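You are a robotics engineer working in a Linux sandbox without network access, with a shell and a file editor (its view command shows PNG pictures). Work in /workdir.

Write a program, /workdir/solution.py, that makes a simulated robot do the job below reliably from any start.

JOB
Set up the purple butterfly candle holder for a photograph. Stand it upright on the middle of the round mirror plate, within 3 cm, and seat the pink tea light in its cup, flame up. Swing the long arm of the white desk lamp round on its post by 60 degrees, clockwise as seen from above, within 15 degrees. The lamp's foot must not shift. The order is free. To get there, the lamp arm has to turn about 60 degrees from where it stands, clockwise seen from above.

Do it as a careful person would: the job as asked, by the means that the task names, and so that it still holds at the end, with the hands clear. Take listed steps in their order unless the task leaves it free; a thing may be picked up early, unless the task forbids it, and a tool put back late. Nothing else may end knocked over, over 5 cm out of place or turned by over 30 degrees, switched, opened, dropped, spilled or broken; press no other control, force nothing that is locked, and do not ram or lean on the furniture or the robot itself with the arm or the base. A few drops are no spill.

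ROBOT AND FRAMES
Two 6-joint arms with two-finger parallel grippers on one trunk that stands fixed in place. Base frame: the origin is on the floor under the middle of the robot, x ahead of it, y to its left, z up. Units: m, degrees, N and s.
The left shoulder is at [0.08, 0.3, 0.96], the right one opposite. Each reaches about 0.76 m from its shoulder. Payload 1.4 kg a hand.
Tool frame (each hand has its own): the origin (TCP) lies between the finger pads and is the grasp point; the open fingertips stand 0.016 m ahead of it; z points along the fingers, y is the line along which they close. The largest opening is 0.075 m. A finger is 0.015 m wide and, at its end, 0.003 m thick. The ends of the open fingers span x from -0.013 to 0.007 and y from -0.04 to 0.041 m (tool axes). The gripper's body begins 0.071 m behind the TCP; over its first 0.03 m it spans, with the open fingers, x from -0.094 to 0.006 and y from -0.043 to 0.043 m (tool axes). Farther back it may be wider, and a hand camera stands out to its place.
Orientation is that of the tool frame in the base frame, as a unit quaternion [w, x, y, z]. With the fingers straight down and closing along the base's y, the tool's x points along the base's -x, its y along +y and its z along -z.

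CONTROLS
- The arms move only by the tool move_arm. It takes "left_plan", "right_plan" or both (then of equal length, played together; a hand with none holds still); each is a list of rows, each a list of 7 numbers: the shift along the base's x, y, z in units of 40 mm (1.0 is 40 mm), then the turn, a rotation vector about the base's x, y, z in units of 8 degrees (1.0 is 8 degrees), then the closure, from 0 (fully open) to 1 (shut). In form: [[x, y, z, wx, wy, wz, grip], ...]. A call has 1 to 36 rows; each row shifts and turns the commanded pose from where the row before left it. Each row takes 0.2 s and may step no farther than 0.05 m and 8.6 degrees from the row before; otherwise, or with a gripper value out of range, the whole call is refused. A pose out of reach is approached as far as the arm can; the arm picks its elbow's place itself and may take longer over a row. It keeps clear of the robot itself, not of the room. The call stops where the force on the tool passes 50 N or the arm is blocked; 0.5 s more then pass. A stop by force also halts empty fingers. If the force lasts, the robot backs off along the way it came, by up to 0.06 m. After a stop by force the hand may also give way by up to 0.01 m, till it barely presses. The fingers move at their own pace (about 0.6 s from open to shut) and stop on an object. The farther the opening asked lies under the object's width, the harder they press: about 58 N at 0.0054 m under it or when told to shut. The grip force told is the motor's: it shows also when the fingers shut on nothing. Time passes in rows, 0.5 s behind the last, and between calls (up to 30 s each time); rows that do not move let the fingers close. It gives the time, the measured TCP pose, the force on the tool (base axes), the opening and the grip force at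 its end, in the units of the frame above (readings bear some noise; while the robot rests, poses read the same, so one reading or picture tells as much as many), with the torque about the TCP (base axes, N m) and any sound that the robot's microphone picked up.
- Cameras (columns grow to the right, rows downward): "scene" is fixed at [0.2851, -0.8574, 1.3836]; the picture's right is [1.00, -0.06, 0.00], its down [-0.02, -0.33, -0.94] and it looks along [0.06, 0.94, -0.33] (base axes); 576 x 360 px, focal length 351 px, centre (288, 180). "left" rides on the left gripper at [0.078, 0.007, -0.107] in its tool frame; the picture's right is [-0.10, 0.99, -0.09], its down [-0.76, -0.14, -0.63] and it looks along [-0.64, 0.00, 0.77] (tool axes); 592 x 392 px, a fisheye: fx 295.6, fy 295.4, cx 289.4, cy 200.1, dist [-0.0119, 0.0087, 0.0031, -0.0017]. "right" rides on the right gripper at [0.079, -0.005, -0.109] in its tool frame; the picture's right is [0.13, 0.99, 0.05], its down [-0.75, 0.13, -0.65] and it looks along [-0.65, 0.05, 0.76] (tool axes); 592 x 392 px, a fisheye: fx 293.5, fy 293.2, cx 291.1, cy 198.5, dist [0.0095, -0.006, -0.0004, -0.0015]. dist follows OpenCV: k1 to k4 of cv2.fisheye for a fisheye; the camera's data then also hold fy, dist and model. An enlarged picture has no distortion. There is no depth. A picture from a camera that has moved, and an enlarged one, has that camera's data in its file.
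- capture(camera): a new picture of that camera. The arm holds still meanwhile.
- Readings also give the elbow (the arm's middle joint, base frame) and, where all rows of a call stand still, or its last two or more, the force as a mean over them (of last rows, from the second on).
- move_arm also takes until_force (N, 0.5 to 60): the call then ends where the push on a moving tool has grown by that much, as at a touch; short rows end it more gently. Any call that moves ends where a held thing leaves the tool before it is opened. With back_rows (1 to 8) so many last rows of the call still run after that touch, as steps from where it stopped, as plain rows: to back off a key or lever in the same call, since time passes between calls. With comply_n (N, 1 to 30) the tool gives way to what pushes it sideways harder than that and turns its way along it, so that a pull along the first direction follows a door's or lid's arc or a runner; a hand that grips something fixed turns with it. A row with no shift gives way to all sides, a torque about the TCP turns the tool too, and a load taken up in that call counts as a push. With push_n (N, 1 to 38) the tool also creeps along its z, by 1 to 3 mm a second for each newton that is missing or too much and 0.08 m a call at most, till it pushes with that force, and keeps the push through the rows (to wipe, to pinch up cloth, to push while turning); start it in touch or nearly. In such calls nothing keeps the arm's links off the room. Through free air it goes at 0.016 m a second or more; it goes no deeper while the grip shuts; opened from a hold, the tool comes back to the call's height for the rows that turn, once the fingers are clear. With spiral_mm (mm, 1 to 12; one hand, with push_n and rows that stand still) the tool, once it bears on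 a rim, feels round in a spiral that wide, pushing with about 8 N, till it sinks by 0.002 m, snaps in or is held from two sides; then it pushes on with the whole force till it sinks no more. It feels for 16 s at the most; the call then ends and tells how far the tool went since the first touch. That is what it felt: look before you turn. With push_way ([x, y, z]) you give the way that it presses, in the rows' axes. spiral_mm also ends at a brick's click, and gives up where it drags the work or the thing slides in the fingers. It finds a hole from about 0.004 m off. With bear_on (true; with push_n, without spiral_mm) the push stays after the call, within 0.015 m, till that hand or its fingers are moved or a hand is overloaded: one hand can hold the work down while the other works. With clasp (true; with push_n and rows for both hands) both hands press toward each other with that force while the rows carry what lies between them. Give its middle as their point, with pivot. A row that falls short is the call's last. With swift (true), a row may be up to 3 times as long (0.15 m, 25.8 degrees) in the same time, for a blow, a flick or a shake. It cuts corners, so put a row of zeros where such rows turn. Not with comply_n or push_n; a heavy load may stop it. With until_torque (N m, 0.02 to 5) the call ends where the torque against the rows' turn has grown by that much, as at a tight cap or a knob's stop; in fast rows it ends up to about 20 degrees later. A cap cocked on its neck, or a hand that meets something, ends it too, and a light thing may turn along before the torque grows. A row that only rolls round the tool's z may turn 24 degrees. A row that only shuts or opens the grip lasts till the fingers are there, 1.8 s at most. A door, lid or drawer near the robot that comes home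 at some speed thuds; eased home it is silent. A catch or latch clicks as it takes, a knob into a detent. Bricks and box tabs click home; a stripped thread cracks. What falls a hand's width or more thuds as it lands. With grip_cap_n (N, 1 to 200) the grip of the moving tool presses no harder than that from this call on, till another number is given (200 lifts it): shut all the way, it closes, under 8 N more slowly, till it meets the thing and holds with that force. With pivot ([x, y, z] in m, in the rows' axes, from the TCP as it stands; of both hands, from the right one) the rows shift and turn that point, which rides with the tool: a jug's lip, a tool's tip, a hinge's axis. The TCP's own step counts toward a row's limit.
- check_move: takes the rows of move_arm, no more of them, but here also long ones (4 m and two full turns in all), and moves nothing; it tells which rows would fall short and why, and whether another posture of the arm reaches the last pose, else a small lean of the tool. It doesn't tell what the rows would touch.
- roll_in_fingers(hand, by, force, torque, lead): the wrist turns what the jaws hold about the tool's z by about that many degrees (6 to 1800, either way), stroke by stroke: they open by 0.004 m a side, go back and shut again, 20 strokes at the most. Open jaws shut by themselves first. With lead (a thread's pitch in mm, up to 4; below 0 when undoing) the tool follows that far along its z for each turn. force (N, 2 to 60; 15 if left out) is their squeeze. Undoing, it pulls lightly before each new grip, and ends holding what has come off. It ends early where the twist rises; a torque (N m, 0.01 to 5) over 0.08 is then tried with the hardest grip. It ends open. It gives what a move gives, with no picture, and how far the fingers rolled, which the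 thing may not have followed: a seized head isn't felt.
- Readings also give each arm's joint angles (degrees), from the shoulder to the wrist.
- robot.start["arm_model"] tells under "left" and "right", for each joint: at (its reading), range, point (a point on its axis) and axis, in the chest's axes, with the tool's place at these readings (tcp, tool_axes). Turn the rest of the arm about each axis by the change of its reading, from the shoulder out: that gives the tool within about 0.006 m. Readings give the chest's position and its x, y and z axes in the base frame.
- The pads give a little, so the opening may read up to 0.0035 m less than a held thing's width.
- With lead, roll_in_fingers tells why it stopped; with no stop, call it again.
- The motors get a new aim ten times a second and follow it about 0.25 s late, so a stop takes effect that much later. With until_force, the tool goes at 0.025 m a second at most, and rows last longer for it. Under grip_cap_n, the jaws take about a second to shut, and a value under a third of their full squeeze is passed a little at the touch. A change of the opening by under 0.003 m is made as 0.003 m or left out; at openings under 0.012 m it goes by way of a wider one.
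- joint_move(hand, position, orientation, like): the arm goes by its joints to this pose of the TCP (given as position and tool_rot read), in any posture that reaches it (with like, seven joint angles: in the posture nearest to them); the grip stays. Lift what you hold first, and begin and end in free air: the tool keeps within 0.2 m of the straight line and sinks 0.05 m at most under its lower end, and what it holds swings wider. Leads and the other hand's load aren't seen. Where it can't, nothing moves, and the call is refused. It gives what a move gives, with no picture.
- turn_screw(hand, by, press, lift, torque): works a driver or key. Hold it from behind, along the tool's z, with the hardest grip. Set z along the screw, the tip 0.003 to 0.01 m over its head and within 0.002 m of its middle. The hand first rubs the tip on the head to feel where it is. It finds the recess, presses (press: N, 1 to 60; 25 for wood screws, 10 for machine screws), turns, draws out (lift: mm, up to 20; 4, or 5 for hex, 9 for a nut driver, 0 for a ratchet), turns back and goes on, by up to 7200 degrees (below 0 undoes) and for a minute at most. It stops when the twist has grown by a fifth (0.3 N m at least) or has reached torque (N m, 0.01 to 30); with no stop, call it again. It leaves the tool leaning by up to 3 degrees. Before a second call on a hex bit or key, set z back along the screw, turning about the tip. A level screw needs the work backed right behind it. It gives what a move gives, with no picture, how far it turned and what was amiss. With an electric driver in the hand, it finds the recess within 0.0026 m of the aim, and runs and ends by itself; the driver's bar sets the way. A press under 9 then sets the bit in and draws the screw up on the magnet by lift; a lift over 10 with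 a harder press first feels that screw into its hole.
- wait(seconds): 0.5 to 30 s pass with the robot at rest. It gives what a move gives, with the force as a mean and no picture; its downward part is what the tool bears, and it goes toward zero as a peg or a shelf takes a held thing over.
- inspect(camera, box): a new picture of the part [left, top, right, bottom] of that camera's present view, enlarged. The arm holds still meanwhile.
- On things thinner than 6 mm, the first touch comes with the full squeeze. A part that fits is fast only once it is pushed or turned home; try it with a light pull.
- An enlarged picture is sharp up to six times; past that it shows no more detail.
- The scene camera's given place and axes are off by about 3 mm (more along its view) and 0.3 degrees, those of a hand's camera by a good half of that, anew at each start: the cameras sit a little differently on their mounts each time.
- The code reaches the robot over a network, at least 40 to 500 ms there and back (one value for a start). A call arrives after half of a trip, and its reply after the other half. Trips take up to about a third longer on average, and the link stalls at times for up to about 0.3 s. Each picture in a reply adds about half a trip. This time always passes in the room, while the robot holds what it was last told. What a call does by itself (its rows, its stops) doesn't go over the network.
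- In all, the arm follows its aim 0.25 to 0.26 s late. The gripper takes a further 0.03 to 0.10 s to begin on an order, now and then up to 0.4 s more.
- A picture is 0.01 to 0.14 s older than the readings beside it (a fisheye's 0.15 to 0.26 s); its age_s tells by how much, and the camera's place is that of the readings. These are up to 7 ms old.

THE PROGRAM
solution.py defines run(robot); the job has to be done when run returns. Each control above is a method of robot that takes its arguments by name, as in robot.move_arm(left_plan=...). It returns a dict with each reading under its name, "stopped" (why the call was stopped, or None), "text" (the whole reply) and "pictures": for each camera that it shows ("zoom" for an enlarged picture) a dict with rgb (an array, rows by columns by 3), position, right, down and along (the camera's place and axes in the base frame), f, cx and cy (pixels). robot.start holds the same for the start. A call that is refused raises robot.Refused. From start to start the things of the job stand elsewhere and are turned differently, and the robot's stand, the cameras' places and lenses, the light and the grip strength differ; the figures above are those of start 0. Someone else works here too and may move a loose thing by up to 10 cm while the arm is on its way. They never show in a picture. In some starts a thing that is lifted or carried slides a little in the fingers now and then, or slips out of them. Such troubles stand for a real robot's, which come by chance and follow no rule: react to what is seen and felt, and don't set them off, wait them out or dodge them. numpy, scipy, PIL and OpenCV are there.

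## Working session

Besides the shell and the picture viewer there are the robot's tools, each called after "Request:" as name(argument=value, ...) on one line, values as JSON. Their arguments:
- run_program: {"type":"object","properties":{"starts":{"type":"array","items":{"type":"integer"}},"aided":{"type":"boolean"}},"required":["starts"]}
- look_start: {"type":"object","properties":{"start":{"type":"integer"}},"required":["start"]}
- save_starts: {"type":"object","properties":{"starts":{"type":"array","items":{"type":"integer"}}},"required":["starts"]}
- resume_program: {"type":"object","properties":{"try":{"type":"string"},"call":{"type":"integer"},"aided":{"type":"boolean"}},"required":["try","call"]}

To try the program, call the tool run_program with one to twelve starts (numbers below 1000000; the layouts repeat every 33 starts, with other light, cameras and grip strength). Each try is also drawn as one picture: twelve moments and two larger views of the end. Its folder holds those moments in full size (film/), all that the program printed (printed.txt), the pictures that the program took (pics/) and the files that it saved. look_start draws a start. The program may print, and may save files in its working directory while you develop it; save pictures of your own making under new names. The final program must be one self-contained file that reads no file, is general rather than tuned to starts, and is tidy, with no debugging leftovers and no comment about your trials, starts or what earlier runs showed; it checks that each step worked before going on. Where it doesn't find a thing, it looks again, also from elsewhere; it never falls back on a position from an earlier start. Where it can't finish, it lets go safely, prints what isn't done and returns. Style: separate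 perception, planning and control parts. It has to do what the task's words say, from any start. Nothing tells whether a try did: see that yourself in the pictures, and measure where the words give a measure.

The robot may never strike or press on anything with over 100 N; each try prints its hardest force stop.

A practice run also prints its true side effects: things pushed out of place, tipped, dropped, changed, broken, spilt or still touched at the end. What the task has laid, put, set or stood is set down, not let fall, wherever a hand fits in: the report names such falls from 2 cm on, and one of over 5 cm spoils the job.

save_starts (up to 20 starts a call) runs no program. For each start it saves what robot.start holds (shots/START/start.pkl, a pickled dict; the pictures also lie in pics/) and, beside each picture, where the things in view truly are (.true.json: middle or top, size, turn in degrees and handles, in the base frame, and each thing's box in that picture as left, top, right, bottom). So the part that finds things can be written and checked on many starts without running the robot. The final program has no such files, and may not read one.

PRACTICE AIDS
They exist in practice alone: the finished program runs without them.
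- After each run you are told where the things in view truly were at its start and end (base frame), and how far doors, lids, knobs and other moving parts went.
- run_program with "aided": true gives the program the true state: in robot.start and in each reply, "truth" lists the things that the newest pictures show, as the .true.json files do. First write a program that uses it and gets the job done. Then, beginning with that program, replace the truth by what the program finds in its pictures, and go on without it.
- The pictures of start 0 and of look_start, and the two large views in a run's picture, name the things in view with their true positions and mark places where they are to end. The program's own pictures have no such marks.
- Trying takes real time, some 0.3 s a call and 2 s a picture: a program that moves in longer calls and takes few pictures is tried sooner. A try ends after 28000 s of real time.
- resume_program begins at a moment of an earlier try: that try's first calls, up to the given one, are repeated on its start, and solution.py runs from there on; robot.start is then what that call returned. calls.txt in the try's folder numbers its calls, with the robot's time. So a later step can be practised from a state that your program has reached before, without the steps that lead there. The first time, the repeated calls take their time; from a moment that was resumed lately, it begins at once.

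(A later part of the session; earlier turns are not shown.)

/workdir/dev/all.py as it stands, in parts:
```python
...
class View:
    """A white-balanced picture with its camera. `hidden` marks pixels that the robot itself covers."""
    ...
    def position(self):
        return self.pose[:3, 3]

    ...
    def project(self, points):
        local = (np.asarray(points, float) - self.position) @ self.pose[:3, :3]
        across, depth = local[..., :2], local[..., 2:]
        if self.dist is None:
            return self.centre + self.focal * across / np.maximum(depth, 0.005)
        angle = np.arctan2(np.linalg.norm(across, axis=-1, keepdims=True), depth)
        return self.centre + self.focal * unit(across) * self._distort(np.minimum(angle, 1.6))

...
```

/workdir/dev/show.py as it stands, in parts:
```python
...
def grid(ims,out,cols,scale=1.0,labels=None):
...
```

```bash
cd /workdir && cat src/30_perception.py src/50_kin.py
```

```text
# ======================================================================================
# Perception
# ======================================================================================


def white_of(rgb):
    """A picture's colour cast, taken from its brighter half: the desk and the walls."""
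    pixels = rgb.reshape(-1, 3)[::7].astype(float)
    level = pixels.mean(axis=1)
    bright = (level >= np.percentile(level, 55)) & (pixels.max(axis=1) < 245) & (level > 10)
    return np.median(pixels[bright] / level[bright, None], axis=0) if bright.any() else np.ones(3)


def sample(image, pixels):
    pixels = np.asarray(pixels, np.float32)
    return cv2.remap(image, pixels[..., 0], pixels[..., 1], cv2.INTER_CUBIC, borderMode=cv2.BORDER_REPLICATE)


class View:
    """A white-balanced picture with its camera. `hidden` marks pixels that the robot itself covers."""

    def __init__(self, picture):
        axes = np.array([picture["right"], picture["down"], picture["along"]], float).T
        self.pose = make_pose(picture["position"], Rotation.from_matrix(axes).as_matrix())
        self.focal = np.array([picture["f"], picture.get("fy", picture["f"])], float)
        self.centre = np.array([picture["cx"], picture["cy"]], float) - 0.5
        self.dist = np.array(picture["dist"]) if picture.get("model") == "fisheye" else None
        rgb = np.asarray(picture["rgb"])
        self.colour = cv2.GaussianBlur((rgb / white_of(rgb)).astype(np.float32), (0, 0), 0.8)
        self.size = np.array(rgb.shape[1::-1])
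        self.hidden = np.zeros(rgb.shape[:2], bool)
        self._tints = {}

    @property
    def position(self):
        return self.pose[:3, 3]

    def _distort(self, angle):
        return angle * np.polyval(np.r_[self.dist[::-1], 1.0], angle ** 2)

    def project(self, points):
        local = (np.asarray(points, float) - self.position) @ self.pose[:3, :3]
        across, depth = local[..., :2], local[..., 2:]
        if self.dist is None:
            return self.centre + self.focal * across / np.maximum(depth, 0.005)
        angle = np.arctan2(np.linalg.norm(across, axis=-1, keepdims=True), depth)
        return self.centre + self.focal * unit(across) * self._distort(np.minimum(angle, 1.6))

    def rays(self, pixels):
        across = (np.asarray(pixels, float) - self.centre) / self.focal
        radius = np.linalg.norm(across, axis=-1, keepdims=True)
        if self.dist is None:
            angle = np.arctan(radius)
        else:
            angles = np.linspace(0, 1.6, 400)
            angle = np.interp(radius, self._distort(angles), angles)
        return np.concatenate([unit(across) * np.sin(angle), np.cos(angle)], axis=-1) @ self.pose[:3, :3].T

    def on_level(self, pixels, z):
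        """Where the rays of these pixels meet the level plane at height z."""
        rays = self.rays(pixels)
        return self.position + rays * (z - self.position[2]) / np.minimum(rays[..., 2:], -1e-3)

    def pixels_per_metre(self, point):
        steps = self.project(point + 0.001 * np.vstack([np.zeros(3), self.pose[:3, :2].T]))
        return max(1000 * np.linalg.norm(steps[1:] - steps[0], axis=1).mean(), 1.0)

    def lookup(self, mask, pixels):
        u, v = np.moveaxis(np.clip(np.round(pixels), 0, self.size - 1).astype(int), -1, 0)
        return mask[v, u]

    def shows(self, pixels):
        inside = ((pixels >= 1) & (pixels <= self.size - 2)).all(axis=-1)
        return inside & ~self.lookup(self.hidden, pixels)

    def tint(self, hue):
        """How clearly each pixel has this hue, from 0 to 1."""
        if hue not in self._tints:
            h, s, v = cv2.split(cv2.cvtColor(self.colour, cv2.COLOR_RGB2HSV))
            strength = np.clip(s * v / (v + 12) / 0.17, 0, 1)
            self._tints[hue] = strength * np.clip((34 - np.abs(wrap(h - hue))) / 12, 0, 1)
        return self._tints[hue]

    def hide(self, shape, pose, margin):
        grow = max(1, int(margin * self.pixels_per_metre(pose[:3, 3])))
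        self.hidden |= cv2.distanceTransform(1 - silhouette(shape, pose, self), cv2.DIST_L2, 3) <= min(grow, 40)


def outlines(shape, pose, view):
    """For each part of the shape, its closed outlines as the view sees it, in the shape's frame."""
    parts = []
    for solid in shape.solids:
        hull = cv2.convexHull(view.project(place(pose, solid)).astype(np.float32), returnPoints=False)
        parts.append([solid[hull.ravel()]])
    return [[resample(loop, shape.spacing) for loop in loops] for loops in parts + list(shape.sheets)]


def silhouette(shape, pose, view, shrink=1, parts=None):
    mask = np.zeros(view.size[::-1] // shrink, np.uint8)
    for loops in parts or outlines(shape, pose, view):
        pixels = [np.clip((view.project(place(pose, loop)) + 0.5) / shrink - 0.5, -1e4, 1e4) for loop in loops]
        cv2.fillPoly(mask, [np.round(16 * p).astype(np.int32) for p in pixels], 1, shift=4)
    return mask


def contour(shape, pose, view):
    """The visible points of the silhouette's border: in the shape's frame, in pixels, and outward normals."""
    parts = outlines(shape, pose, view)
    mask = silhouette(shape, pose, view, parts=parts).astype(int)
    loops = [loop for part in parts for loop in part]
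    lines = [view.project(place(pose, loop)) for loop in loops]
    along = np.vstack([np.roll(line, -1, axis=0) - np.roll(line, 1, axis=0) for line in lines])
    points, pixels, normals = np.vstack(loops), np.vstack(lines), unit(along[:, ::-1] * [1, -1])
    outward = view.lookup(mask, pixels - 2 * normals) - view.lookup(mask, pixels + 2 * normals)
    keep = (outward != 0) & view.shows(pixels)
    return points[keep], pixels[keep], (normals * outward[:, None])[keep]


def find_edges(view, pixels, normals, reach, hue):
    """Along each normal, the best edge within reach: its offset in pixels and whether there is one."""
    step = 0.5 if reach < 12 else 1.0
    span = int(3 / step)
    count = int(reach / step) + span
    offsets = np.arange(-count, count + 1) * step
    line = pixels[:, None] + offsets[:, None] * normals[:, None]
    slope = np.linalg.norm(np.gradient(sample(view.colour, line), step, axis=1), axis=2)
    peak = (slope >= np.roll(slope, 1, axis=1)) & (slope > np.roll(slope, -1, axis=1))
    score = slope / (slope + 8) * peak * view.shows(line) * (np.abs(offsets) <= reach)
    if hue is not None:
        total = np.cumsum(sample(view.tint(hue), line), axis=1)
        score *= (2 * total - np.roll(total, span, axis=1) - np.roll(total, -span, axis=1)) / span
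    rows = np.arange(len(pixels))
    best = np.clip(np.argmax(score * (1 - 0.5 * np.abs(offsets) / reach), axis=1), 1, len(offsets) - 2)
    before, top, after = (slope[rows, best + k] for k in (-1, 0, 1))
    fraction = np.clip(0.5 * (after - before) / np.maximum(2 * top - before - after, 1e-6), -1, 1)
    return offsets[best] + step * fraction, score[rows, best] > 0.2


@dataclass
class Fit:
    pose: np.ndarray
    support: float  # the share of the visible outline that lies on an edge
    length: float   # of the outline that does


def fit_outline(shape, views, guess, reach=0.008, tilt=4.0, lift=0.02):
    """Refine a pose until the shape's outline lies on the edges in the views.

    `reach` is how far off the outline may be at first; `tilt` and `lift` are how uncertain
    the guess is about being level and about its height.
    """
    doubt = np.array([0.05, 0.05, lift, tilt, tilt, 20.0])
    change = np.zeros(6)

    def pose_at(x):
        return moved(guess, (x * doubt)[:3], (x * doubt)[3:])

    def match(limit):
        pose, matches, visible = pose_at(change), [], 0
        for view in views:
            points, pixels, normals = contour(shape, pose, view)
            if len(points):
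                scale = view.pixels_per_metre(pose[:3, 3])
                offset, found = find_edges(view, pixels, normals, np.clip(limit * scale, 2.0, 60.0), shape.hue)
                edges = pixels + offset[:, None] * normals
                matches.append((view, points[found], edges[found], normals[found], max(0.5, limit * scale / 4)))
                visible += len(points)
        return matches, visible

    def misfit(x, matches):
        pose = pose_at(x)
        return np.concatenate([np.zeros(0)] + [((view.project(place(pose, points)) - edges) * normals).sum(axis=1) / noise
                                               for view, points, edges, normals, noise in matches])

    limit = reach
    for _ in range(9):
        matches, visible = match(limit)
        for _ in range(3):
            error = misfit(change, matches)
            slopes = np.stack([misfit(change + 1e-3 * e, matches) - error for e in np.eye(6)], axis=1) / 1e-3
            weighted = slopes.T * 0.25 / (1 + error ** 2)
            change = change - np.linalg.solve(weighted @ slopes + np.eye(6), weighted @ error + change)
        limit = max(0.65 * limit, 0.001)
    matches, visible = match(0.0015)
    agreeing = int((np.abs(misfit(change, matches)) < 2.5).sum())
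    return Fit(pose_at(change), agreeing / max(visible, 1), agreeing * shape.spacing / len(views))


def overlap(shape, pose, view):
    """Intersection over union of the silhouette and the pixels near it that have the shape's colour."""
    mask = silhouette(shape, pose, view)
    near = cv2.distanceTransform(1 - mask, cv2.DIST_L2, 3) < 0.012 * view.pixels_per_metre(pose[:3, 3])
    seen = (view.tint(shape.hue) > 0.45) & near & ~view.hidden
    mask = (mask > 0) & ~view.hidden
    return (mask & seen).sum() / max((mask | seen).sum(), 1)


def coloured_patches(view, hue, z, areas):
    """Patches of a hue whose area, were they at height z, lies within `areas`: (place, mask), largest first."""
    mask = ((view.tint(hue) > 0.6) & ~view.hidden).astype(np.uint8)
    mask = cv2.morphologyEx(mask, cv2.MORPH_OPEN, np.ones((2, 2), np.uint8))
    count, labels, stats, _ = cv2.connectedComponentsWithStats(cv2.dilate(mask, np.ones((7, 7), np.uint8)))
    patches = []
    for label in 1 + np.argsort(-stats[1:, cv2.CC_STAT_AREA])[:8]:
        patch = (labels == label) & (mask > 0)
        spot = view.on_level(np.argwhere(patch).mean(axis=0)[::-1], z)
        if within_reach(spot) and areas[0] < patch.sum() / view.pixels_per_metre(spot) ** 2 < areas[1]:
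            patches.append((spot, patch))
    return patches


def within_reach(spot):
    return 0.08 < spot[0] < 0.75 and abs(spot[1]) < 0.7


def slide_onto(shape, pose, view, patch):
    """Shift a pose over the desk until its silhouette covers the patch best. Gives the score and the pose."""
    shrink = int(np.clip(view.pixels_per_metre(pose[:3, 3]) * 0.003, 1, 12))
    size = tuple(int(n) for n in view.size // shrink)
    gain = cv2.resize(np.where(patch, 1.0, -0.6 * ~view.hidden).astype(np.float32), size, interpolation=cv2.INTER_AREA)
    score, pad = -np.inf, 14
    for _ in range(3):
        mask = silhouette(shape, pose, view, shrink)
        left, top, width, height = cv2.boundingRect(mask)
        if width == 0:
            break
        window = np.pad(gain, pad)[top:top + height + 2 * pad, left:left + width + 2 * pad]
        scores = cv2.matchTemplate(window, mask[top:top + height, left:left + width].astype(np.float32), cv2.TM_CCORR)
        _, score, _, best = cv2.minMaxLoc(scores)
        middle = place(pose, [0, 0, 0.03])
        shifted = view.on_level(view.project(middle) + shrink * (np.array(best) - pad), middle[2])
        pose = moved(pose, np.clip(shifted - middle, -0.08, 0.08))
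    return score * shrink ** 2 / patch.sum(), pose


def find_holder(views, z):
    """Search the first view for the holder standing at about height z, and refine it in all the views."""
    view, best = views[0], None
    for spot, patch in coloured_patches(view, HOLDER.hue, z + 0.03, (0.0012, 0.06))[:2]:
        starts = [slide_onto(HOLDER, make_pose([*spot[:2], z], yaw=yaw), view, patch) for yaw in range(0, 360, 15)]
        for _, guess in sorted(starts, key=lambda start: -start[0])[:3]:
            fit = fit_outline(HOLDER, views, guess)
            if best is None or fit.support * fit.length > best.support * best.length:
                best = fit
    return best if best and best.support > 0.5 and best.length > 0.15 else None


# ======================================================================================
# Planning
# ======================================================================================

REAL_JOINTS = [0, 1, 3, 4, 5, 6]
FINGERS_DOWN = np.diag([-1.0, 1.0, -1.0])


def hand_rotation(yaw, lean):
    """Fingers down with the camera behind them, seen along `yaw`; `lean` tips the wrist ahead, away from the camera."""
    return turn([0, 0, yaw]) @ turn([0, lean, 0]) @ FINGERS_DOWN


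class Kinematics:
    """Closed-form inverse kinematics: an upright axis, three parallel ones, and two that cross in the wrist."""

    def __init__(self, model, chest):
        points = place(chest, np.array(model["point"])[REAL_JOINTS])
        axes = np.array(model["axis"])[REAL_JOINTS] @ chest[:3, :3].T
        tool = chest @ make_pose(model["tcp"], np.array(model["tool_axes"]).T)
        wrist = points[4] + axes[4] * ((points[5] - points[4]) @ axes[4])
        self.base = np.r_[points[0, :2], points[1, 2]]
        chain = [self.base, points[1], points[2], points[3], wrist]
        self.lengths = np.linalg.norm(np.diff(chain, axis=0), axis=1)
        self.wrist = place(inverse(tool), wrist)
        self.limits = np.array(model["range"])[REAL_JOINTS].T
        side, along = unit(np.cross(UP, wrist - self.base)), tool[:3, 2]
        self.signs = np.sign([axes[0] @ UP, *(-axes[1:4] @ side), np.cross(axes[4], along) @ side, axes[5] @ along])
        self.zero = np.zeros(6)
        self.zero = np.array(model["at"])[REAL_JOINTS] - self.solve([tool])[0][0]

    def solve(self, poses):
        """For each pose: the joint angles, the joints' places, and how far inside the joint limits it lies."""
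        poses = np.asarray(poses)
        offset, upper, fore, link = self.lengths
        along = poses[:, :3, 2]
        wrist = poses[:, :3, 3] + poses[:, :3, :3] @ self.wrist
        out = unit((wrist - self.base) * [1, 1, 0])
        side = np.cross(UP, out)
        sideways = (along * side).sum(axis=1)
        ahead = unit(along - sideways[:, None] * side)
        shoulder, knuckle = self.base + offset * out, wrist - link * ahead

        def elevation(v):
            return np.arctan2(v[:, 2], (v * out).sum(axis=1))

        span = np.linalg.norm(knuckle - shoulder, axis=1)
        raised = elevation(knuckle - shoulder) + np.arccos(
            np.clip((upper ** 2 + span ** 2 - fore ** 2) / (2 * upper * span), -1, 1))
        elbow = shoulder + upper * (np.cos(raised)[:, None] * out + np.sin(raised)[:, None] * UP)
        forearm, hinge = elevation(knuckle - elbow), np.cross(side, ahead)
        roll = np.arctan2(-(hinge * poses[:, :3, 1]).sum(axis=1), (hinge * poses[:, :3, 0]).sum(axis=1))
        angles = np.c_[np.arctan2(out[:, 1], out[:, 0]), raised, forearm - raised, elevation(ahead) - forearm,
                       np.arcsin(np.clip(sideways, -1, 1)), roll]
        angles = self.zero + self.signs * np.degrees(angles)
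        slack = np.minimum(angles - self.limits[0], self.limits[1] - angles).min(axis=1)
        slack = np.minimum(slack, 1000 * (upper + fore - span))
        return angles, np.stack([shoulder, elbow, knuckle, wrist], axis=1), slack
```

```bash
cd /workdir && cat dev/P.py dev/show.py dev/e4.py dev/t3.py; ls runs
```

```text
import glob,pickle,sys,time,json,os
sys.path.insert(0,'/workdir/dev')
from show import grid
exec(compile(''.join(open(f).read() for f in sorted(glob.glob('/workdir/src/*.py'))),'/workdir/dev/all.py','exec'))
open('/workdir/dev/all.py','w').write(''.join(open(f).read() for f in sorted(glob.glob('/workdir/src/*.py'))))
np.set_printoptions(suppress=True,linewidth=200,precision=3)
def tcp_of(read,h):
    q=read[h+'_tool_rot']; return make_pose(read[h+'_position'],Rotation.from_quat([*q[1:],q[0]]).as_matrix())
def view_of(e,white=None):
    v=View(e['pic'])
    if e['cam']!='scene': v.hide(hand_shape(e['read'][e['cam']+'_width']),tcp_of(e['read'],e['cam']),0.002)
    return v
def draw(view,items,hid=True,gamma=1):
    im=(255*(np.clip(view.colour,0,255)/255)**gamma).astype(np.uint8)
    if hid:
        e=view.hidden.astype(np.uint8); im[(e-cv2.erode(e,np.ones((3,3),np.uint8)))>0]=(255,0,0)
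    for sh,pose in items:
        _,px,n=contour(sh,pose,view)
        for u,v in np.round(px).astype(int): im[v,u]=(0,255,0)
    return im
import sys,pickle,numpy as np
from PIL import Image, ImageDraw
def grid(ims,out,cols,scale=1.0,labels=None):
    ims=[Image.fromarray(np.ascontiguousarray(i)) for i in ims]
    ims=[i.resize((int(i.width*scale),int(i.height*scale)),Image.LANCZOS) for i in ims]
    w=max(i.width for i in ims);h=max(i.height for i in ims)
    W=Image.new('RGB',(w*cols,h*((len(ims)+cols-1)//cols)))
    for k,i in enumerate(ims):
        i=i.convert('RGB')
        ImageDraw.Draw(i).text((3,3),str(labels[k] if labels else k),fill=(255,255,0))
        W.paste(i,(w*(k%cols),h*(k//cols)))
    W.save(out)
if __name__=='__main__':
    L=pickle.load(open(sys.argv[1]+'/log.pkl','rb'))
    sel=[(i,e) for i,e in enumerate(L) if eval(sys.argv[2],dict(e,i=i))]
    grid([e['pic']['rgb'] for i,e in sel],'/workdir/dev/m.png' if len(sys.argv)<6 else sys.argv[5],int(sys.argv[3]),float(sys.argv[4]),[f"{i} {e['tag']}" for i,e in sel])
import pickle
def tcp_of(read,h):
    q=read[h+'_tool_rot']; return make_pose(read[h+'_position'],Rotation.from_quat([*q[1:],q[0]]).as_matrix())
def run(robot):
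    log=[]
    try: main(robot,log)
    finally: pickle.dump(log,open('log.pkl','wb'))
def main(robot,log):
    st=robot.start; T={}
    def upd(r):
        for t in r['truth']: T.setdefault(t['name'],{}).update(t)
    upd(st)
    kin={h:Kinematics(st['arm_model'][h],make_pose(st['chest position'])) for h in('left','right')}
    aim={h:tcp_of(st,h) for h in kin}; last=[st]
    def go(h,P,g=0):
        d=P[:3,3]-aim[h][:3,3]; w=turn_between(aim[h],P); n=int(max(1,np.ceil(np.linalg.norm(d)/.04),np.ceil(np.linalg.norm(w)/8)))
        r=robot.move_arm(**{h+'_plan':[[*map(float,d/n/.04),*map(float,w/n/8),g]]*n}); aim[h]=P; last[0]=r
        if 'out of reach' in r['text']: print('short',h,P[:3,3])
    def shot(h,tag,box=None):
        r=robot.capture(camera=h) if box is None else robot.inspect(camera=h,box=box); upd(r); pic=r['pictures'][h if box is None else 'zoom']
        log.append(dict(cam=h,tag=tag,box=box,pic=pic,read={k:v for k,v in last[0].items() if k not in('pictures','text')},truth=T,model=st['arm_model'])); return View(pic)
    S={'left':1,'right':-1}
    for h in kin: go(h,moved(aim[h],[0,0,.1]))
    for k,(x,y,lean) in enumerate(((.25,.17,-3),(.33,.28,-5))):
        for h in kin: go(h,make_pose([x,S[h]*y,1.0],hand_rotation(0,lean)))
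        last[0]=robot.wait(seconds=.5)
        for h in kin: shot(h,'s%d'%k)
        if k==0:
            v=shot('scene','s0'); L=T['lamp arm']; piv=np.array(L['pivot']); e=piv+(np.array(L['handles'][0])-piv)*1.4
            for pts in ([piv,e],[piv-[0,0,.41],piv-[0,0,.3]]):
                px=v.project(np.array(pts)); a=np.clip(px.min(0)-30,0,v.size); b=np.clip(px.max(0)+30,0,v.size)
                if (b-a).min()>20: shot('scene','lz',[int(t) for t in (*a,*b)])
    for h in kin: go(h,make_pose([.40,S[h]*.28,1.03],hand_rotation(-S[h]*15,-72)),1)
    last[0]=robot.wait(seconds=.5)
    for h in kin: shot(h,'l')
from P import *
ims=[];lab=[]
for run in sys.argv[1:]:
  L=pickle.load(open(f'/workdir/runs/{run}/log.pkl','rb'))
  H=L[0]['H']; true=make_pose([*H['centre'][:2],H['foot_top_z'][0]],yaw=H['yaw']+90)
  for i,e in enumerate(L):
        v=view_of(e); f=find_holder([v],.76); h=e['cam']; tcp=tcp_of(e['read'],h)
        if f: r=turn_between(f.pose,true); print(i,h[0],'%.2f %.2f %.2f'%(f.support,f.length,overlap(HOLDER,f.pose,v)),r.round(1),end=' | ')
        if f is None or abs(r[2]-(-2 if h=='right' else -1))>4 or f.support<.75: ims.append(draw(v,[(HOLDER,f.pose)] if f else [])); lab.append(i)
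grid(ims[:9],'m.png',3,1,lab)
003_start3
004_start34
005_start5
006_start24
006_start57
007_start1
007_start11
007_start13
007_start18
007_start2
007_start3
007_start4
007_start8
```

View /workdir/start0/pics/000_scene.png

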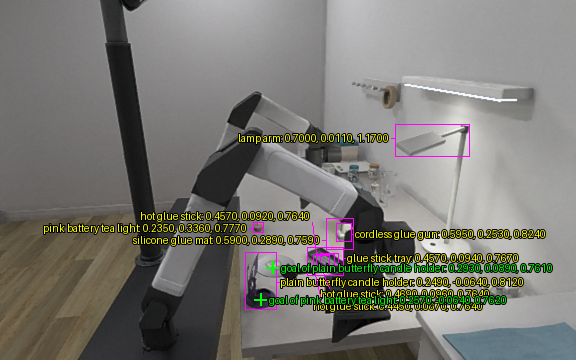

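```bash
cd /workdir && python dev/show.py runs/005_start5 "i>=18" 2 1.0 && python -c "
import pickle
L=pickle.load(open('runs/005_start5/log.pkl','rb'))
for i,e in enumerate(L): print(i,e['cam'],e['tag'],e['box'],list(e.keys()))
print(L[0].get('truth'))
"
```

```text
0 scene lamp [np.float64(342.86743022805), np.float64(98.96099374363808), np.float64(462.86743022805), np.float64(173.96099374363808)] ['cam', 'tag', 'box', 'pic', 'read', 'truth']
1 scene lamp [np.float64(378.07834355525847), np.float64(98.15182058697704), np.float64(474.07834355525847), np.float64(158.15182058697704)] ['cam', 'tag', 'box', 'pic', 'read', 'truth']
2 scene lamp [np.float64(352.38786963139165), np.float64(198.28756354749112), np.float64(472.38786963139165), np.float64(273.2875635474911)] ['cam', 'tag', 'box', 'pic', 'read', 'truth']
3 scene g [np.float64(160.99324033339002), np.float64(100.48795900918918), np.float64(460.99324033339), np.float64(287.9879590091892)] ['cam', 'tag', 'box', 'pic', 'read', 'truth']
4 scene g [np.float64(230.79481619070492), np.float64(181.6209159153177), np.float64(380.7948161907049), np.float64(275.3709159153177)] ['cam', 'tag', 'box', 'pic', 'read', 'truth']
5 right f None ['cam', 'tag', 'box', 'pic', 'read', 'truth']
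6 scene g [np.float64(151.2298297578734), np.float64(102.07878391367237), np.float64(451.2298297578734), np.float64(289.5787839136724)] ['cam', 'tag', 'box', 'pic', 'read', 'truth']
7 scene g [np.float64(225.8015044402843), np.float64(181.9092746148383), np.float64(375.8015044402843), np.float64(275.6592746148383)] ['cam', 'tag', 'box', 'pic', 'read', 'truth']
8 right f None ['cam', 'tag', 'box', 'pic', 'read', 'truth']
9 scene g [np.float64(151.2298297578734), np.float64(102.07878391367237), np.float64(451.2298297578734), np.float64(289.5787839136724)] ['cam', 'tag', 'box', 'pic', 'read', 'truth']
10 scene g [np.float64(225.8015044402843), np.float64(181.9092746148383), np.float64(375.8015044402843), np.float64(275.6592746148383)] ['cam', 'tag', 'box', 'pic', 'read', 'truth']
11 right f None ['cam', 'tag', 'box', 'pic', 'read', 'truth']
12 right l None ['cam', 'tag', 'box', 'pic', 'read', 'truth']
13 scene s None ['cam', 'tag', 'box', 'pic', 'read', 'truth']
14 right l None ['cam', 'tag', 'box', 'pic', 'read', 'truth']
15 scene s None ['cam', 'tag', 'box', 'pic', 'read', 'truth']
16 right l None ['cam', 'tag', 'box', 'pic', 'read', 'truth']
17 scene s None ['cam', 'tag', 'box', 'pic', 'read', 'truth']
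18 left t None ['cam', 'tag', 'box', 'pic', 'read', 'truth']
19 left t [np.float64(230.18460351813263), np.float64(58.81634774043127), np.float64(370.18460351813263), np.float64(198.81634774043127)] ['cam', 'tag', 'box', 'pic', 'read', 'truth']
20 left t None ['cam', 'tag', 'box', 'pic', 'read', 'truth']
21 left t [np.float64(226.40856986088954), np.float64(87.79108811203494), np.float64(366.40856986088954), np.float64(227.79108811203494)] ['cam', 'tag', 'box', 'pic', 'read', 'truth']
{'plain butterfly candle holder': {'name': 'plain butterfly candle holder', 'centre': [0.356, -0.222, 0.819], 'size': [0.128, 0.085, 0.107], 'yaw': -75.0, 'tilt': 0, 'foot_top_z': [0.765, 0.873]}, 'mirror candle plate': {'name': 'mirror candle plate', 'top': [0.318, 0.044, 0.768], 'size': [0.088, 0.088], 'yaw': 43.0, 'centre': [0.318, 0.044, 0.767], 'tilt': 0, 'foot_top_z': [0.765, 0.768]}, 'pink battery tea light': {'name': 'pink battery tea light', 'centre': [0.389, 0.337, 0.784], 'size': [0.038, 0.038, 0.037], 'yaw': 83.0, 'tilt': 0, 'foot_top_z': [0.765, 0.802]}, 'plain holder cup': {'name': 'plain holder cup', 'top': [0.363, -0.22, 0.769], 'size': [0.04, 0.04], 'yaw': -67.0}, 'lamp arm': {'name': 'lamp arm', 'centre': [0.729, -0.083, 1.177], 'handles': [[0.696, -0.107, 1.184]], 'moves': 'turns', 'axis': [0.0, 0.0, 1.0], 'pivot': [0.91, 0.049, 1.177], 'now': 50.0, 'shut_open': [-60.0, 60.0]}, 'hot glue stick': {'name': 'hot glue stick', 'centre': [0.474, -0.015, 0.771], 'size': [0.1, 0.007, 0.007], 'yaw': -102.0, 'tilt': 0, 'foot_top_z': [0.768, 0.774]}, 'glue gun switch': {'name': 'glue gun switch', 'centre': [0.567, 0.172, 0.898], 'handles': [[0.567, 0.172, 0.9]], 'moves': 'slides', 'axis': [0.93, 0.36, 0.0], 'now': 0.0, 'shut_open': [0.0, 0.007]}, 'cordless glue gun': {'name': 'cordless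 glue gun', 'centre': [0.603, 0.186, 0.831], 'size': [0.152, 0.046, 0.128], 'yaw': 21.0, 'tilt': 0, 'foot_top_z': [0.767, 0.895]}, 'glue gun trigger': {'name': 'glue gun trigger', 'centre': [0.585, 0.179, 0.843], 'handles': [[0.59, 0.181, 0.835]], 'moves': 'slides', 'axis': [-0.93, -0.36, 0.0], 'now': -0.0, 'shut_open': [0.0, 0.008]}, 'silicone glue mat': {'name': 'silicone glue mat', 'centre': [0.586, 0.219, 0.766], 'size': [0.24, 0.19, 0.001], 'yaw': -77.0, 'tilt': 0, 'foot_top_z': [0.765, 0.767]}, 'glue stick tray': {'name': 'glue stick tray', 'centre': [0.487, -0.018, 0.775], 'size': [0.133, 0.061, 0.019], 'yaw': -102.0, 'tilt': 0, 'foot_top_z': [0.765, 0.785]}, 'glue gun charger cord': {'name': 'glue gun charger cord', 'centre': [0.668, -0.161, 0.774], 'corners': [[0.721, -0.206, 0.788], [0.614, -0.094, 0.771], [0.613, -0.101, 0.771], [0.692, -0.21, 0.777]], 'top_z': 0.794}}
```

View /workdir/dev/m.png

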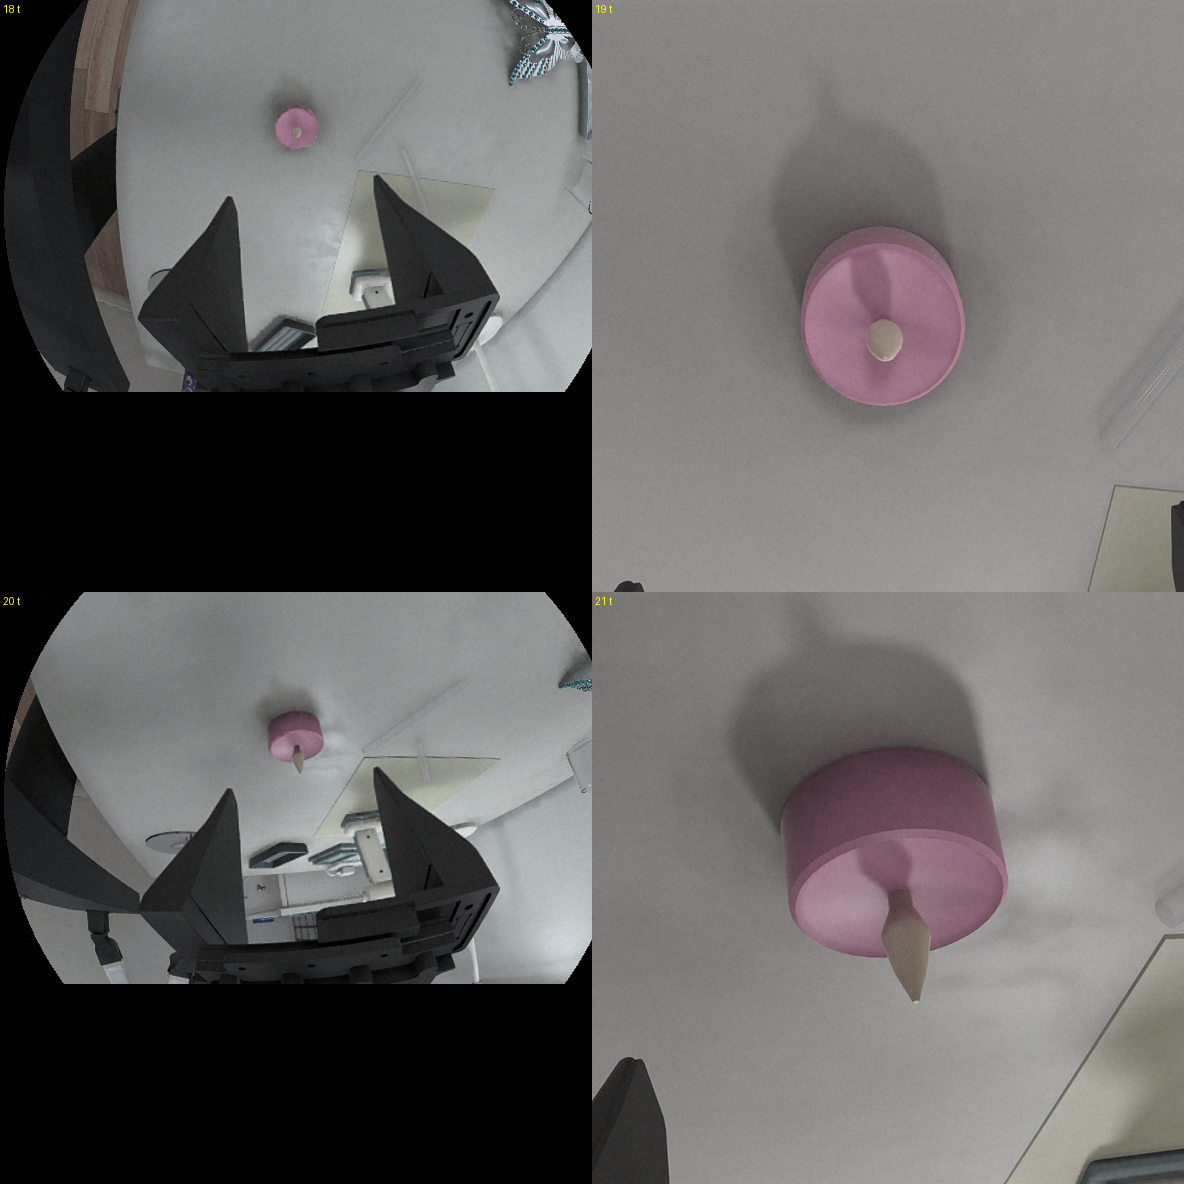

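```bash
cd /workdir && cat > dev/t4.py <<'E'
from P import *
ims=[];lab=[]
for s in (1,2,3,4):
    L=pickle.load(open(f'/workdir/runs/007_start{s}/log.pkl','rb'))
    sel=[e for e in L if e['cam']=='scene']
    for k in range(3):
        ims.append(sel[min(k,len(sel)-1)]['pic']['rgb']); lab.append(s)
grid(ims,'/workdir/dev/m.png',3,1,lab)
E
cd dev && python t4.py
```

```text
(no output)
```

View /workdir/dev/m.png

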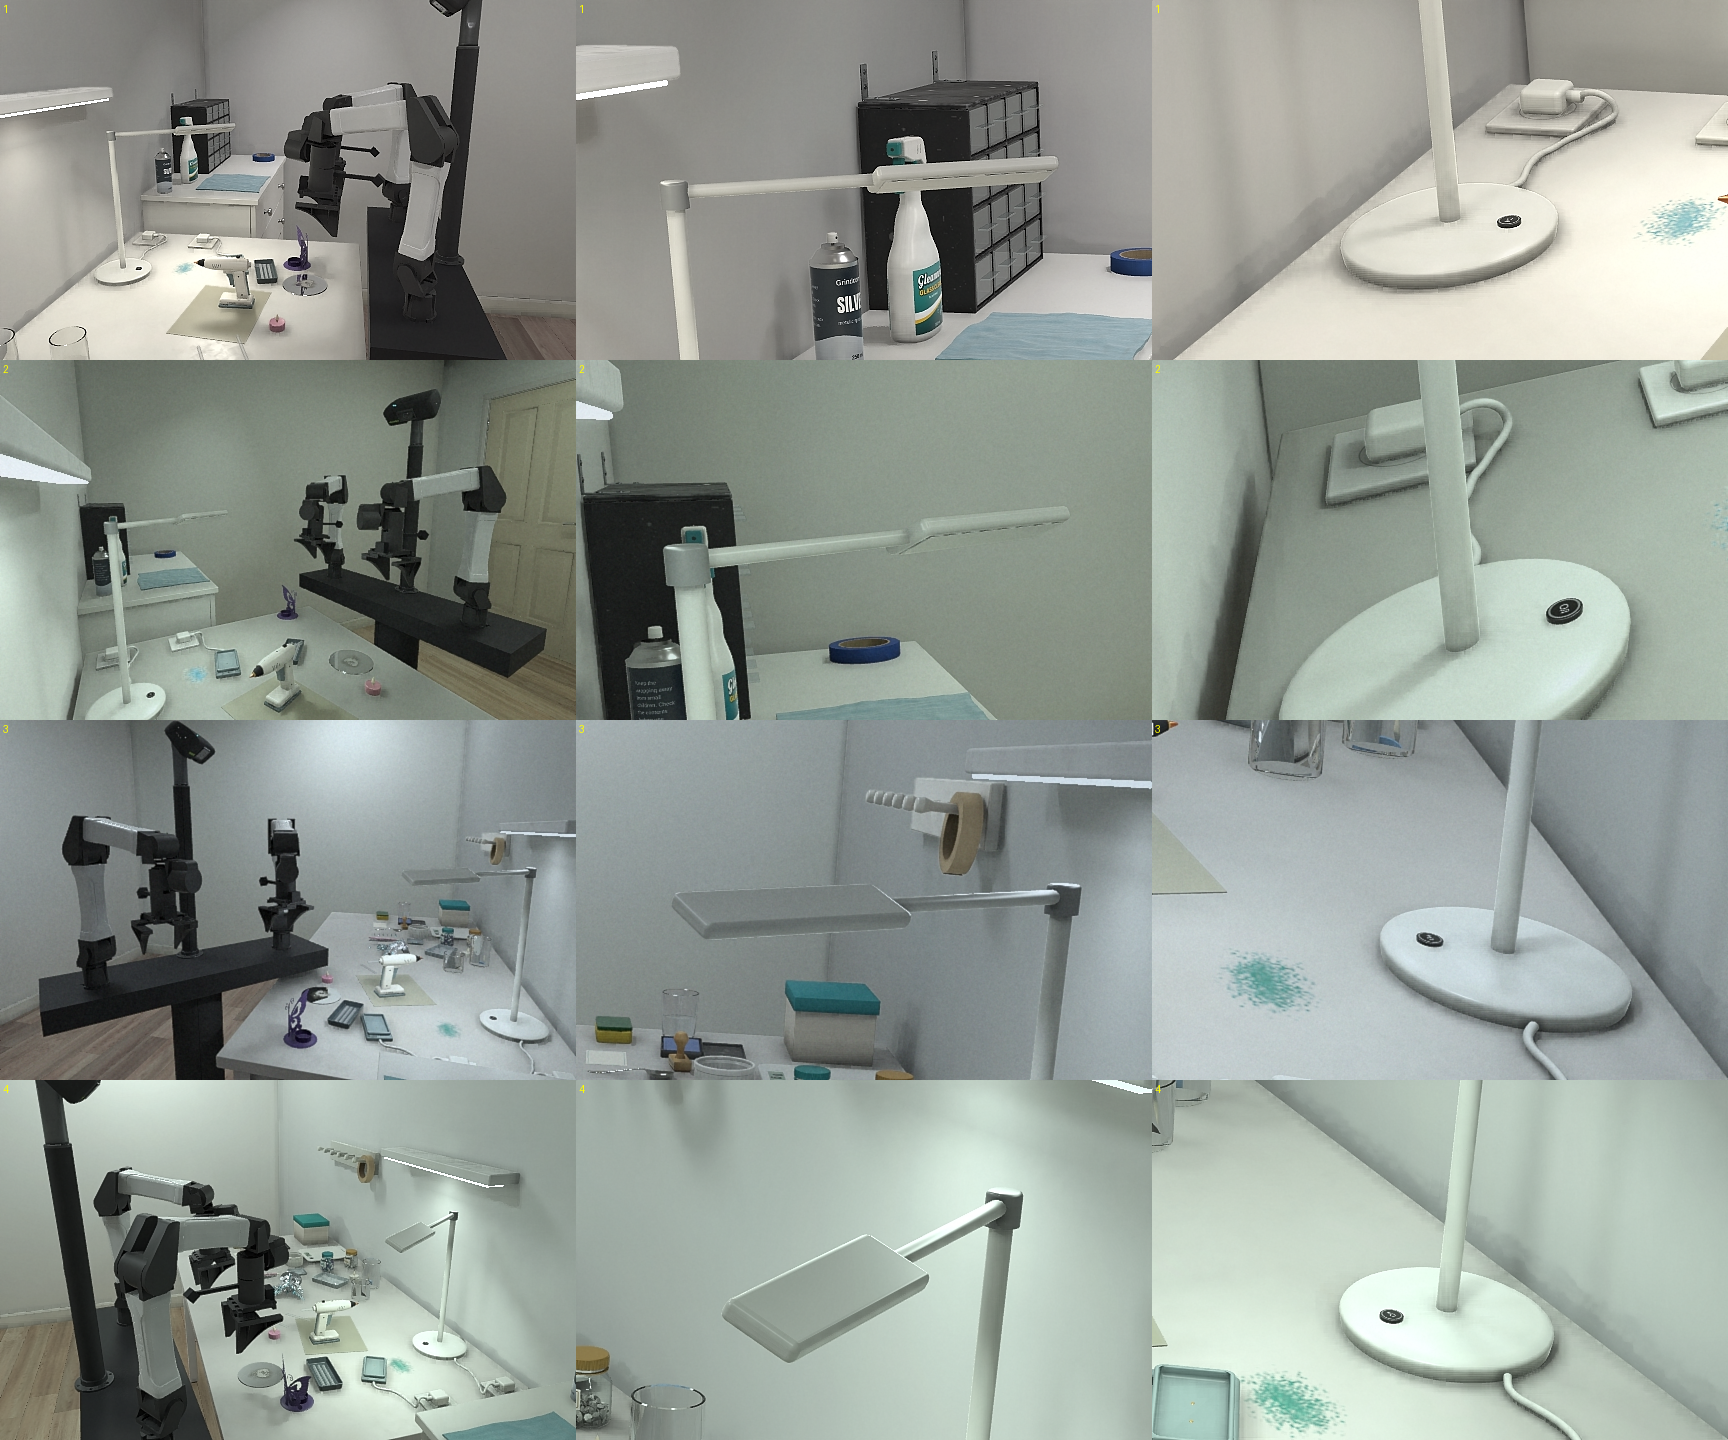

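Request:
save_starts(starts=[1000,1001,1002,1003,123456,123457,777777,999998,5005,40404])

```text
shots/1000: start.pkl, pics/000_scene.true.json, pics/000_right.true.json, pics/000_left.true.json
shots/1001: start.pkl, pics/000_scene.true.json, pics/000_right.true.json, pics/000_left.true.json
shots/1002: start.pkl, pics/000_scene.true.json, pics/000_right.true.json, pics/000_left.true.json
shots/1003: start.pkl, pics/000_scene.true.json, pics/000_right.true.json, pics/000_left.true.json
shots/123456: start.pkl, pics/000_scene.true.json, pics/000_right.true.json, pics/000_left.true.json
shots/123457: start.pkl, pics/000_scene.true.json, pics/000_right.true.json, pics/000_left.true.json
shots/777777: start.pkl, pics/000_scene.true.json, pics/000_right.true.json, pics/000_left.true.json
shots/999998: start.pkl, pics/000_scene.true.json, pics/000_right.true.json, pics/000_left.true.json
shots/5005: start.pkl, pics/000_scene.true.json, pics/000_right.true.json, pics/000_left.true.json
shots/40404: start.pkl, pics/000_scene.true.json, pics/000_right.true.json, pics/000_left.true.json
```

```bash
cd /workdir && python -c "
import json,glob,pickle
LY=pickle.load(open('dev/layouts.pkl','rb'))
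print(type(LY), list(LY[0].keys()) if isinstance(LY[0],dict) else LY[0])
for s in [1000,1001,1002,1003,123456,123457,777777,999998,5005,40404]:
    T={}
    for f in glob.glob(f'shots/{s}/pics/*.true.json'):
        d=json.load(open(f))
        for t in (d if isinstance(d,list) else d['things']): T[t['name']]=t
    h=T.get('plain butterfly candle holder',{}); t=T.get('pink battery tea light',{}); l=T.get('lamp arm',{}); m=T.get('mirror candle plate',{})
    h0=LY[s%33].get('plain butterfly candle holder',{})
    print(s,s%33,h.get('size'),h.get('centre'),h0.get('centre'),t.get('size'),m.get('size'),l.get('pivot'),l.get('now'))
"
cat > dev/t4.py <<'E'
from P import *
ims=[];lab=[]
for s in (1,2,3,4,8,11):
    L=pickle.load(open(f'/workdir/runs/007_start{s}/log.pkl','rb'))
    for e in L:
        if e['tag']=='l': ims.append(e['pic']['rgb']); lab.append(s)
grid(ims,'/workdir/dev/m.png',3,1,lab)
E
cd dev && python t4.py
```

```text
<class 'dict'> ['plain butterfly candle holder', 'mirror candle plate', 'pink battery tea light', 'plain holder cup', 'lamp arm', 'hot glue stick', 'glue gun switch', 'cordless glue gun', 'glue gun trigger', 'silicone glue mat', 'glue stick tray']
1000 10 [0.128, 0.085, 0.107] [0.234, -0.216, 0.811] [0.234, -0.216, 0.811] [0.038, 0.038, 0.037] [0.127, 0.127, 0.003] [0.858, -0.006, 1.169] 50.0
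1001 11 [0.128, 0.085, 0.107] [0.309, -0.166, 0.813] [0.309, -0.166, 0.813] [0.038, 0.038, 0.037] [0.088, 0.088] [0.845, -0.056, 1.171] 50.0
1002 12 [0.128, 0.085, 0.107] [0.341, -0.179, 0.806] [0.341, -0.179, 0.806] [0.038, 0.038, 0.037] [0.088, 0.088] [0.846, 0.152, 1.164] 50.0
1003 13 [0.128, 0.085, 0.107] [0.508, -0.21, 0.82] [0.508, -0.21, 0.82] [0.038, 0.038, 0.037] [0.127, 0.127, 0.003] [0.92, 0.069, 1.179] 50.0
123456 3 [0.128, 0.085, 0.107] [0.46, 0.102, 0.815] [0.46, 0.102, 0.815] [0.038, 0.038, 0.037] [0.127, 0.127, 0.003] [0.722, 0.602, 1.173] 50.0
123457 4 [0.128, 0.085, 0.107] [0.416, -0.138, 0.822] [0.416, -0.138, 0.822] [0.038, 0.038, 0.037] [0.088, 0.088] [0.92, -0.049, 1.18] 50.0
777777 0 [0.128, 0.085, 0.107] [0.249, -0.064, 0.812] [0.249, -0.064, 0.812] [0.038, 0.038, 0.037] [0.088, 0.088] [0.872, 0.153, 1.17] 50.0
999998 32 [0.128, 0.085, 0.107] [0.248, -0.172, 0.809] [0.248, -0.172, 0.809] [0.038, 0.038, 0.037] [0.088, 0.088] [0.858, 0.072, 1.168] 50.0
5005 22 [0.128, 0.085, 0.107] [0.346, -0.233, 0.82] [0.346, -0.233, 0.82] [0.038, 0.038, 0.037] [0.088, 0.088] [0.883, -0.009, 1.178] 50.0
40404 12 [0.128, 0.085, 0.107] [0.341, -0.179, 0.806] [0.341, -0.179, 0.806] [0.038, 0.038, 0.037] [0.088, 0.088] [0.846, 0.152, 1.164] 50.0
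```

View /workdir/dev/m.png

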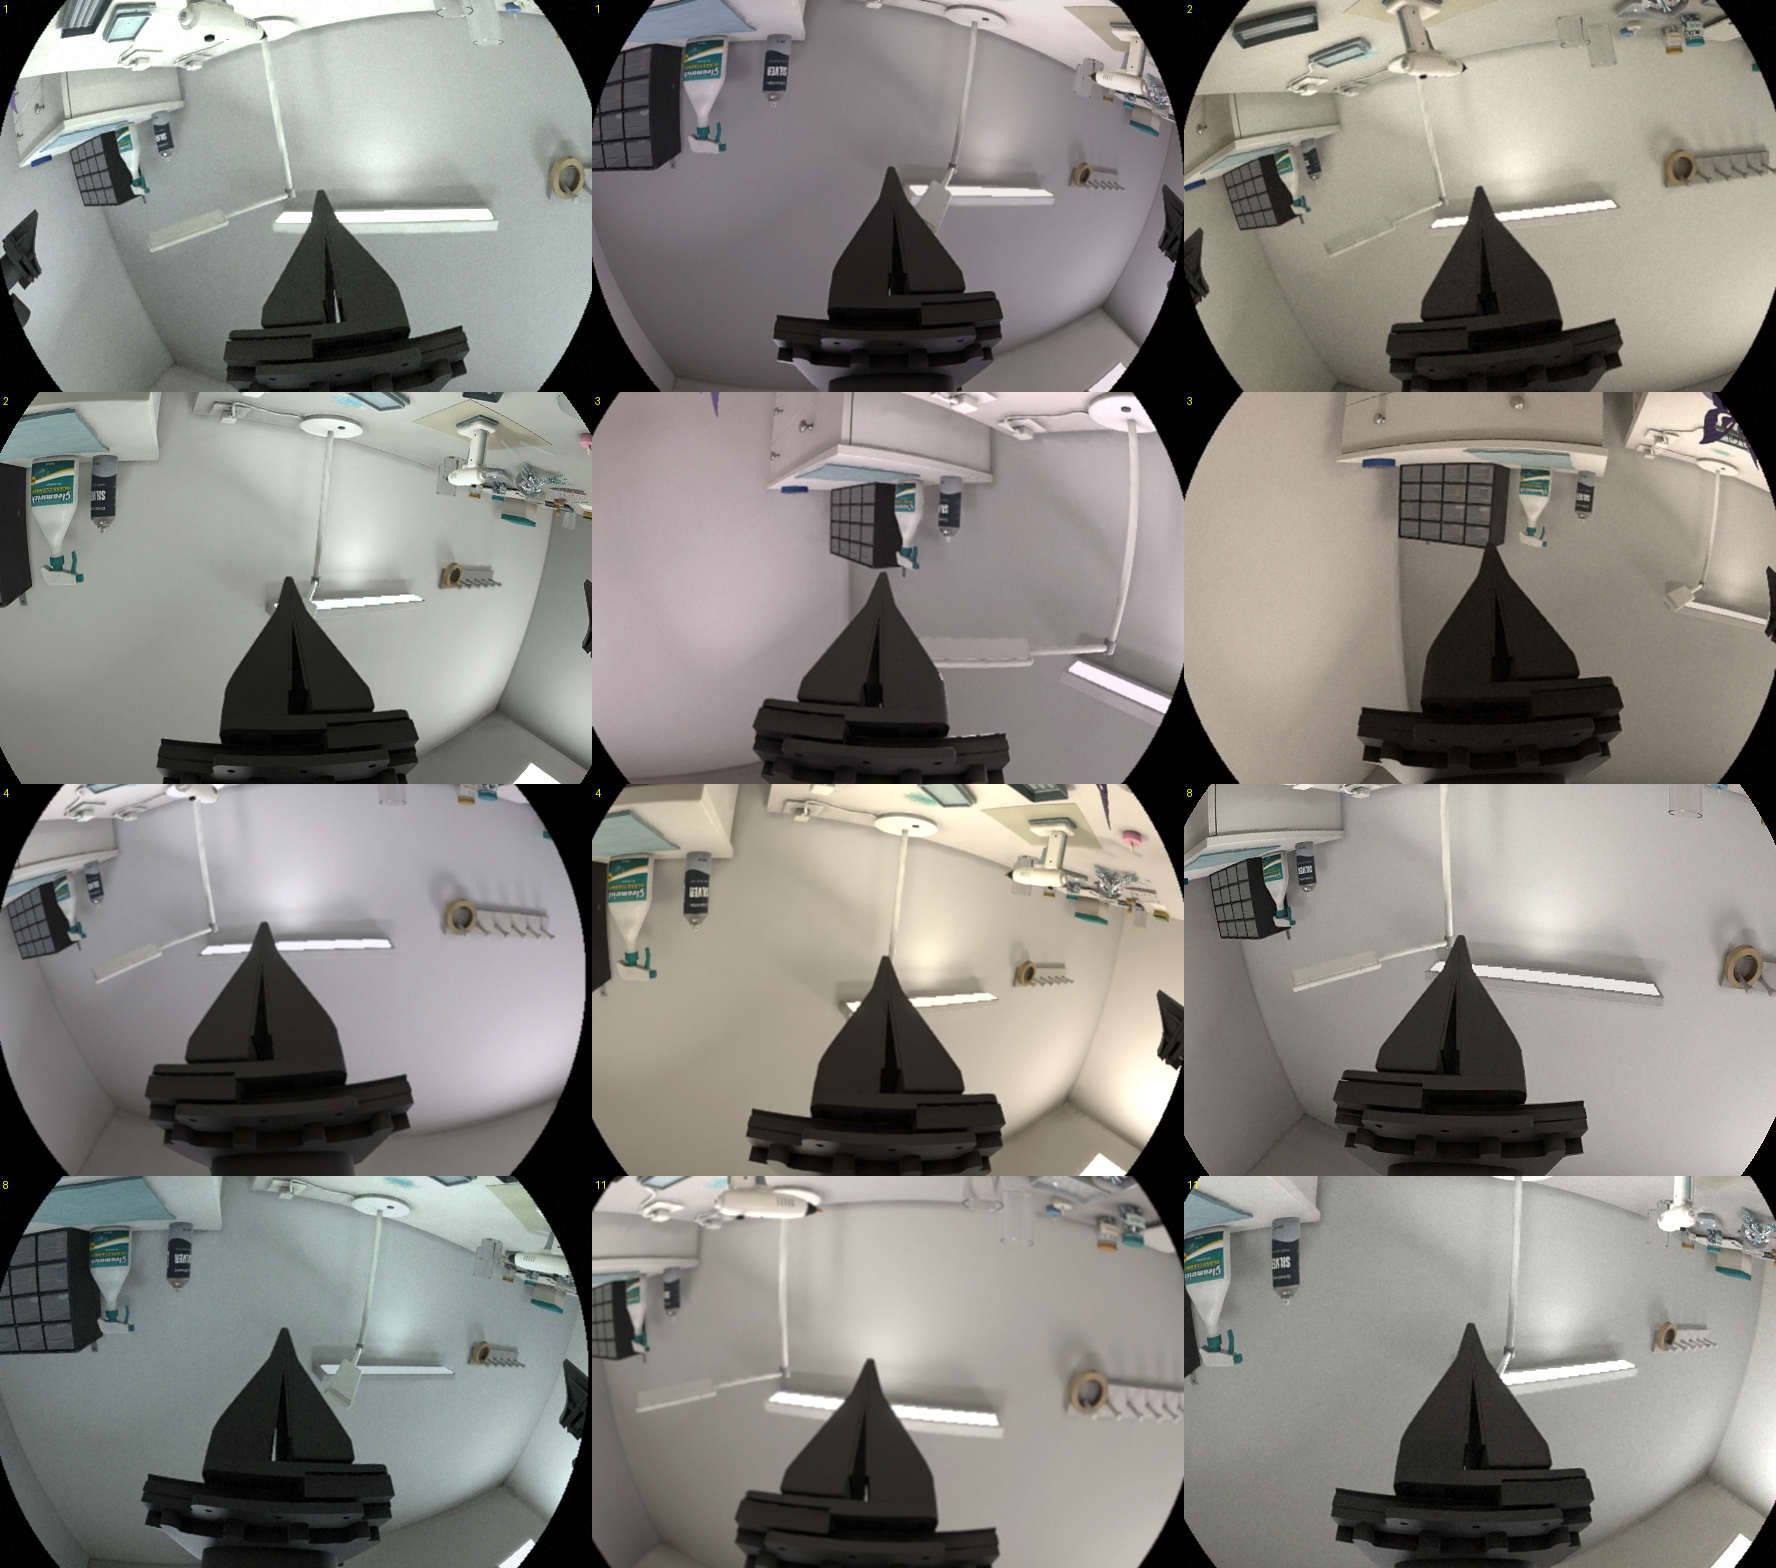

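```bash
cd /workdir && cat > dev/t4.py <<'E'
from P import *
LY=pickle.load(open('layouts.pkl','rb'))
ims=[];lab=[]
for s in range(33):
    st=pickle.load(open(f'/workdir/shots/{s}/start.pkl','rb')); v=View(st['pictures']['scene'])
    l=LY[s]['lamp arm']; p=np.array(l['pivot']); h=p+(np.array(l['handles'][0])-p)*1.35
    px=v.project(np.array([p,h,p-[0,0,.41]])); c=(px.min(0)+px.max(0))/2
    im=np.pad(st['pictures']['scene']['rgb'],((150,150),(150,150),(0,0)))
    u,w=(c+150).astype(int); ims.append(im[w-120:w+130,u-110:u+110]); lab.append(f'{s} {v.position.round(2)}')
grid(ims,'/workdir/dev/m.png',7,1,lab)
E
cd dev && python t4.py
```

```text
(no output)
```

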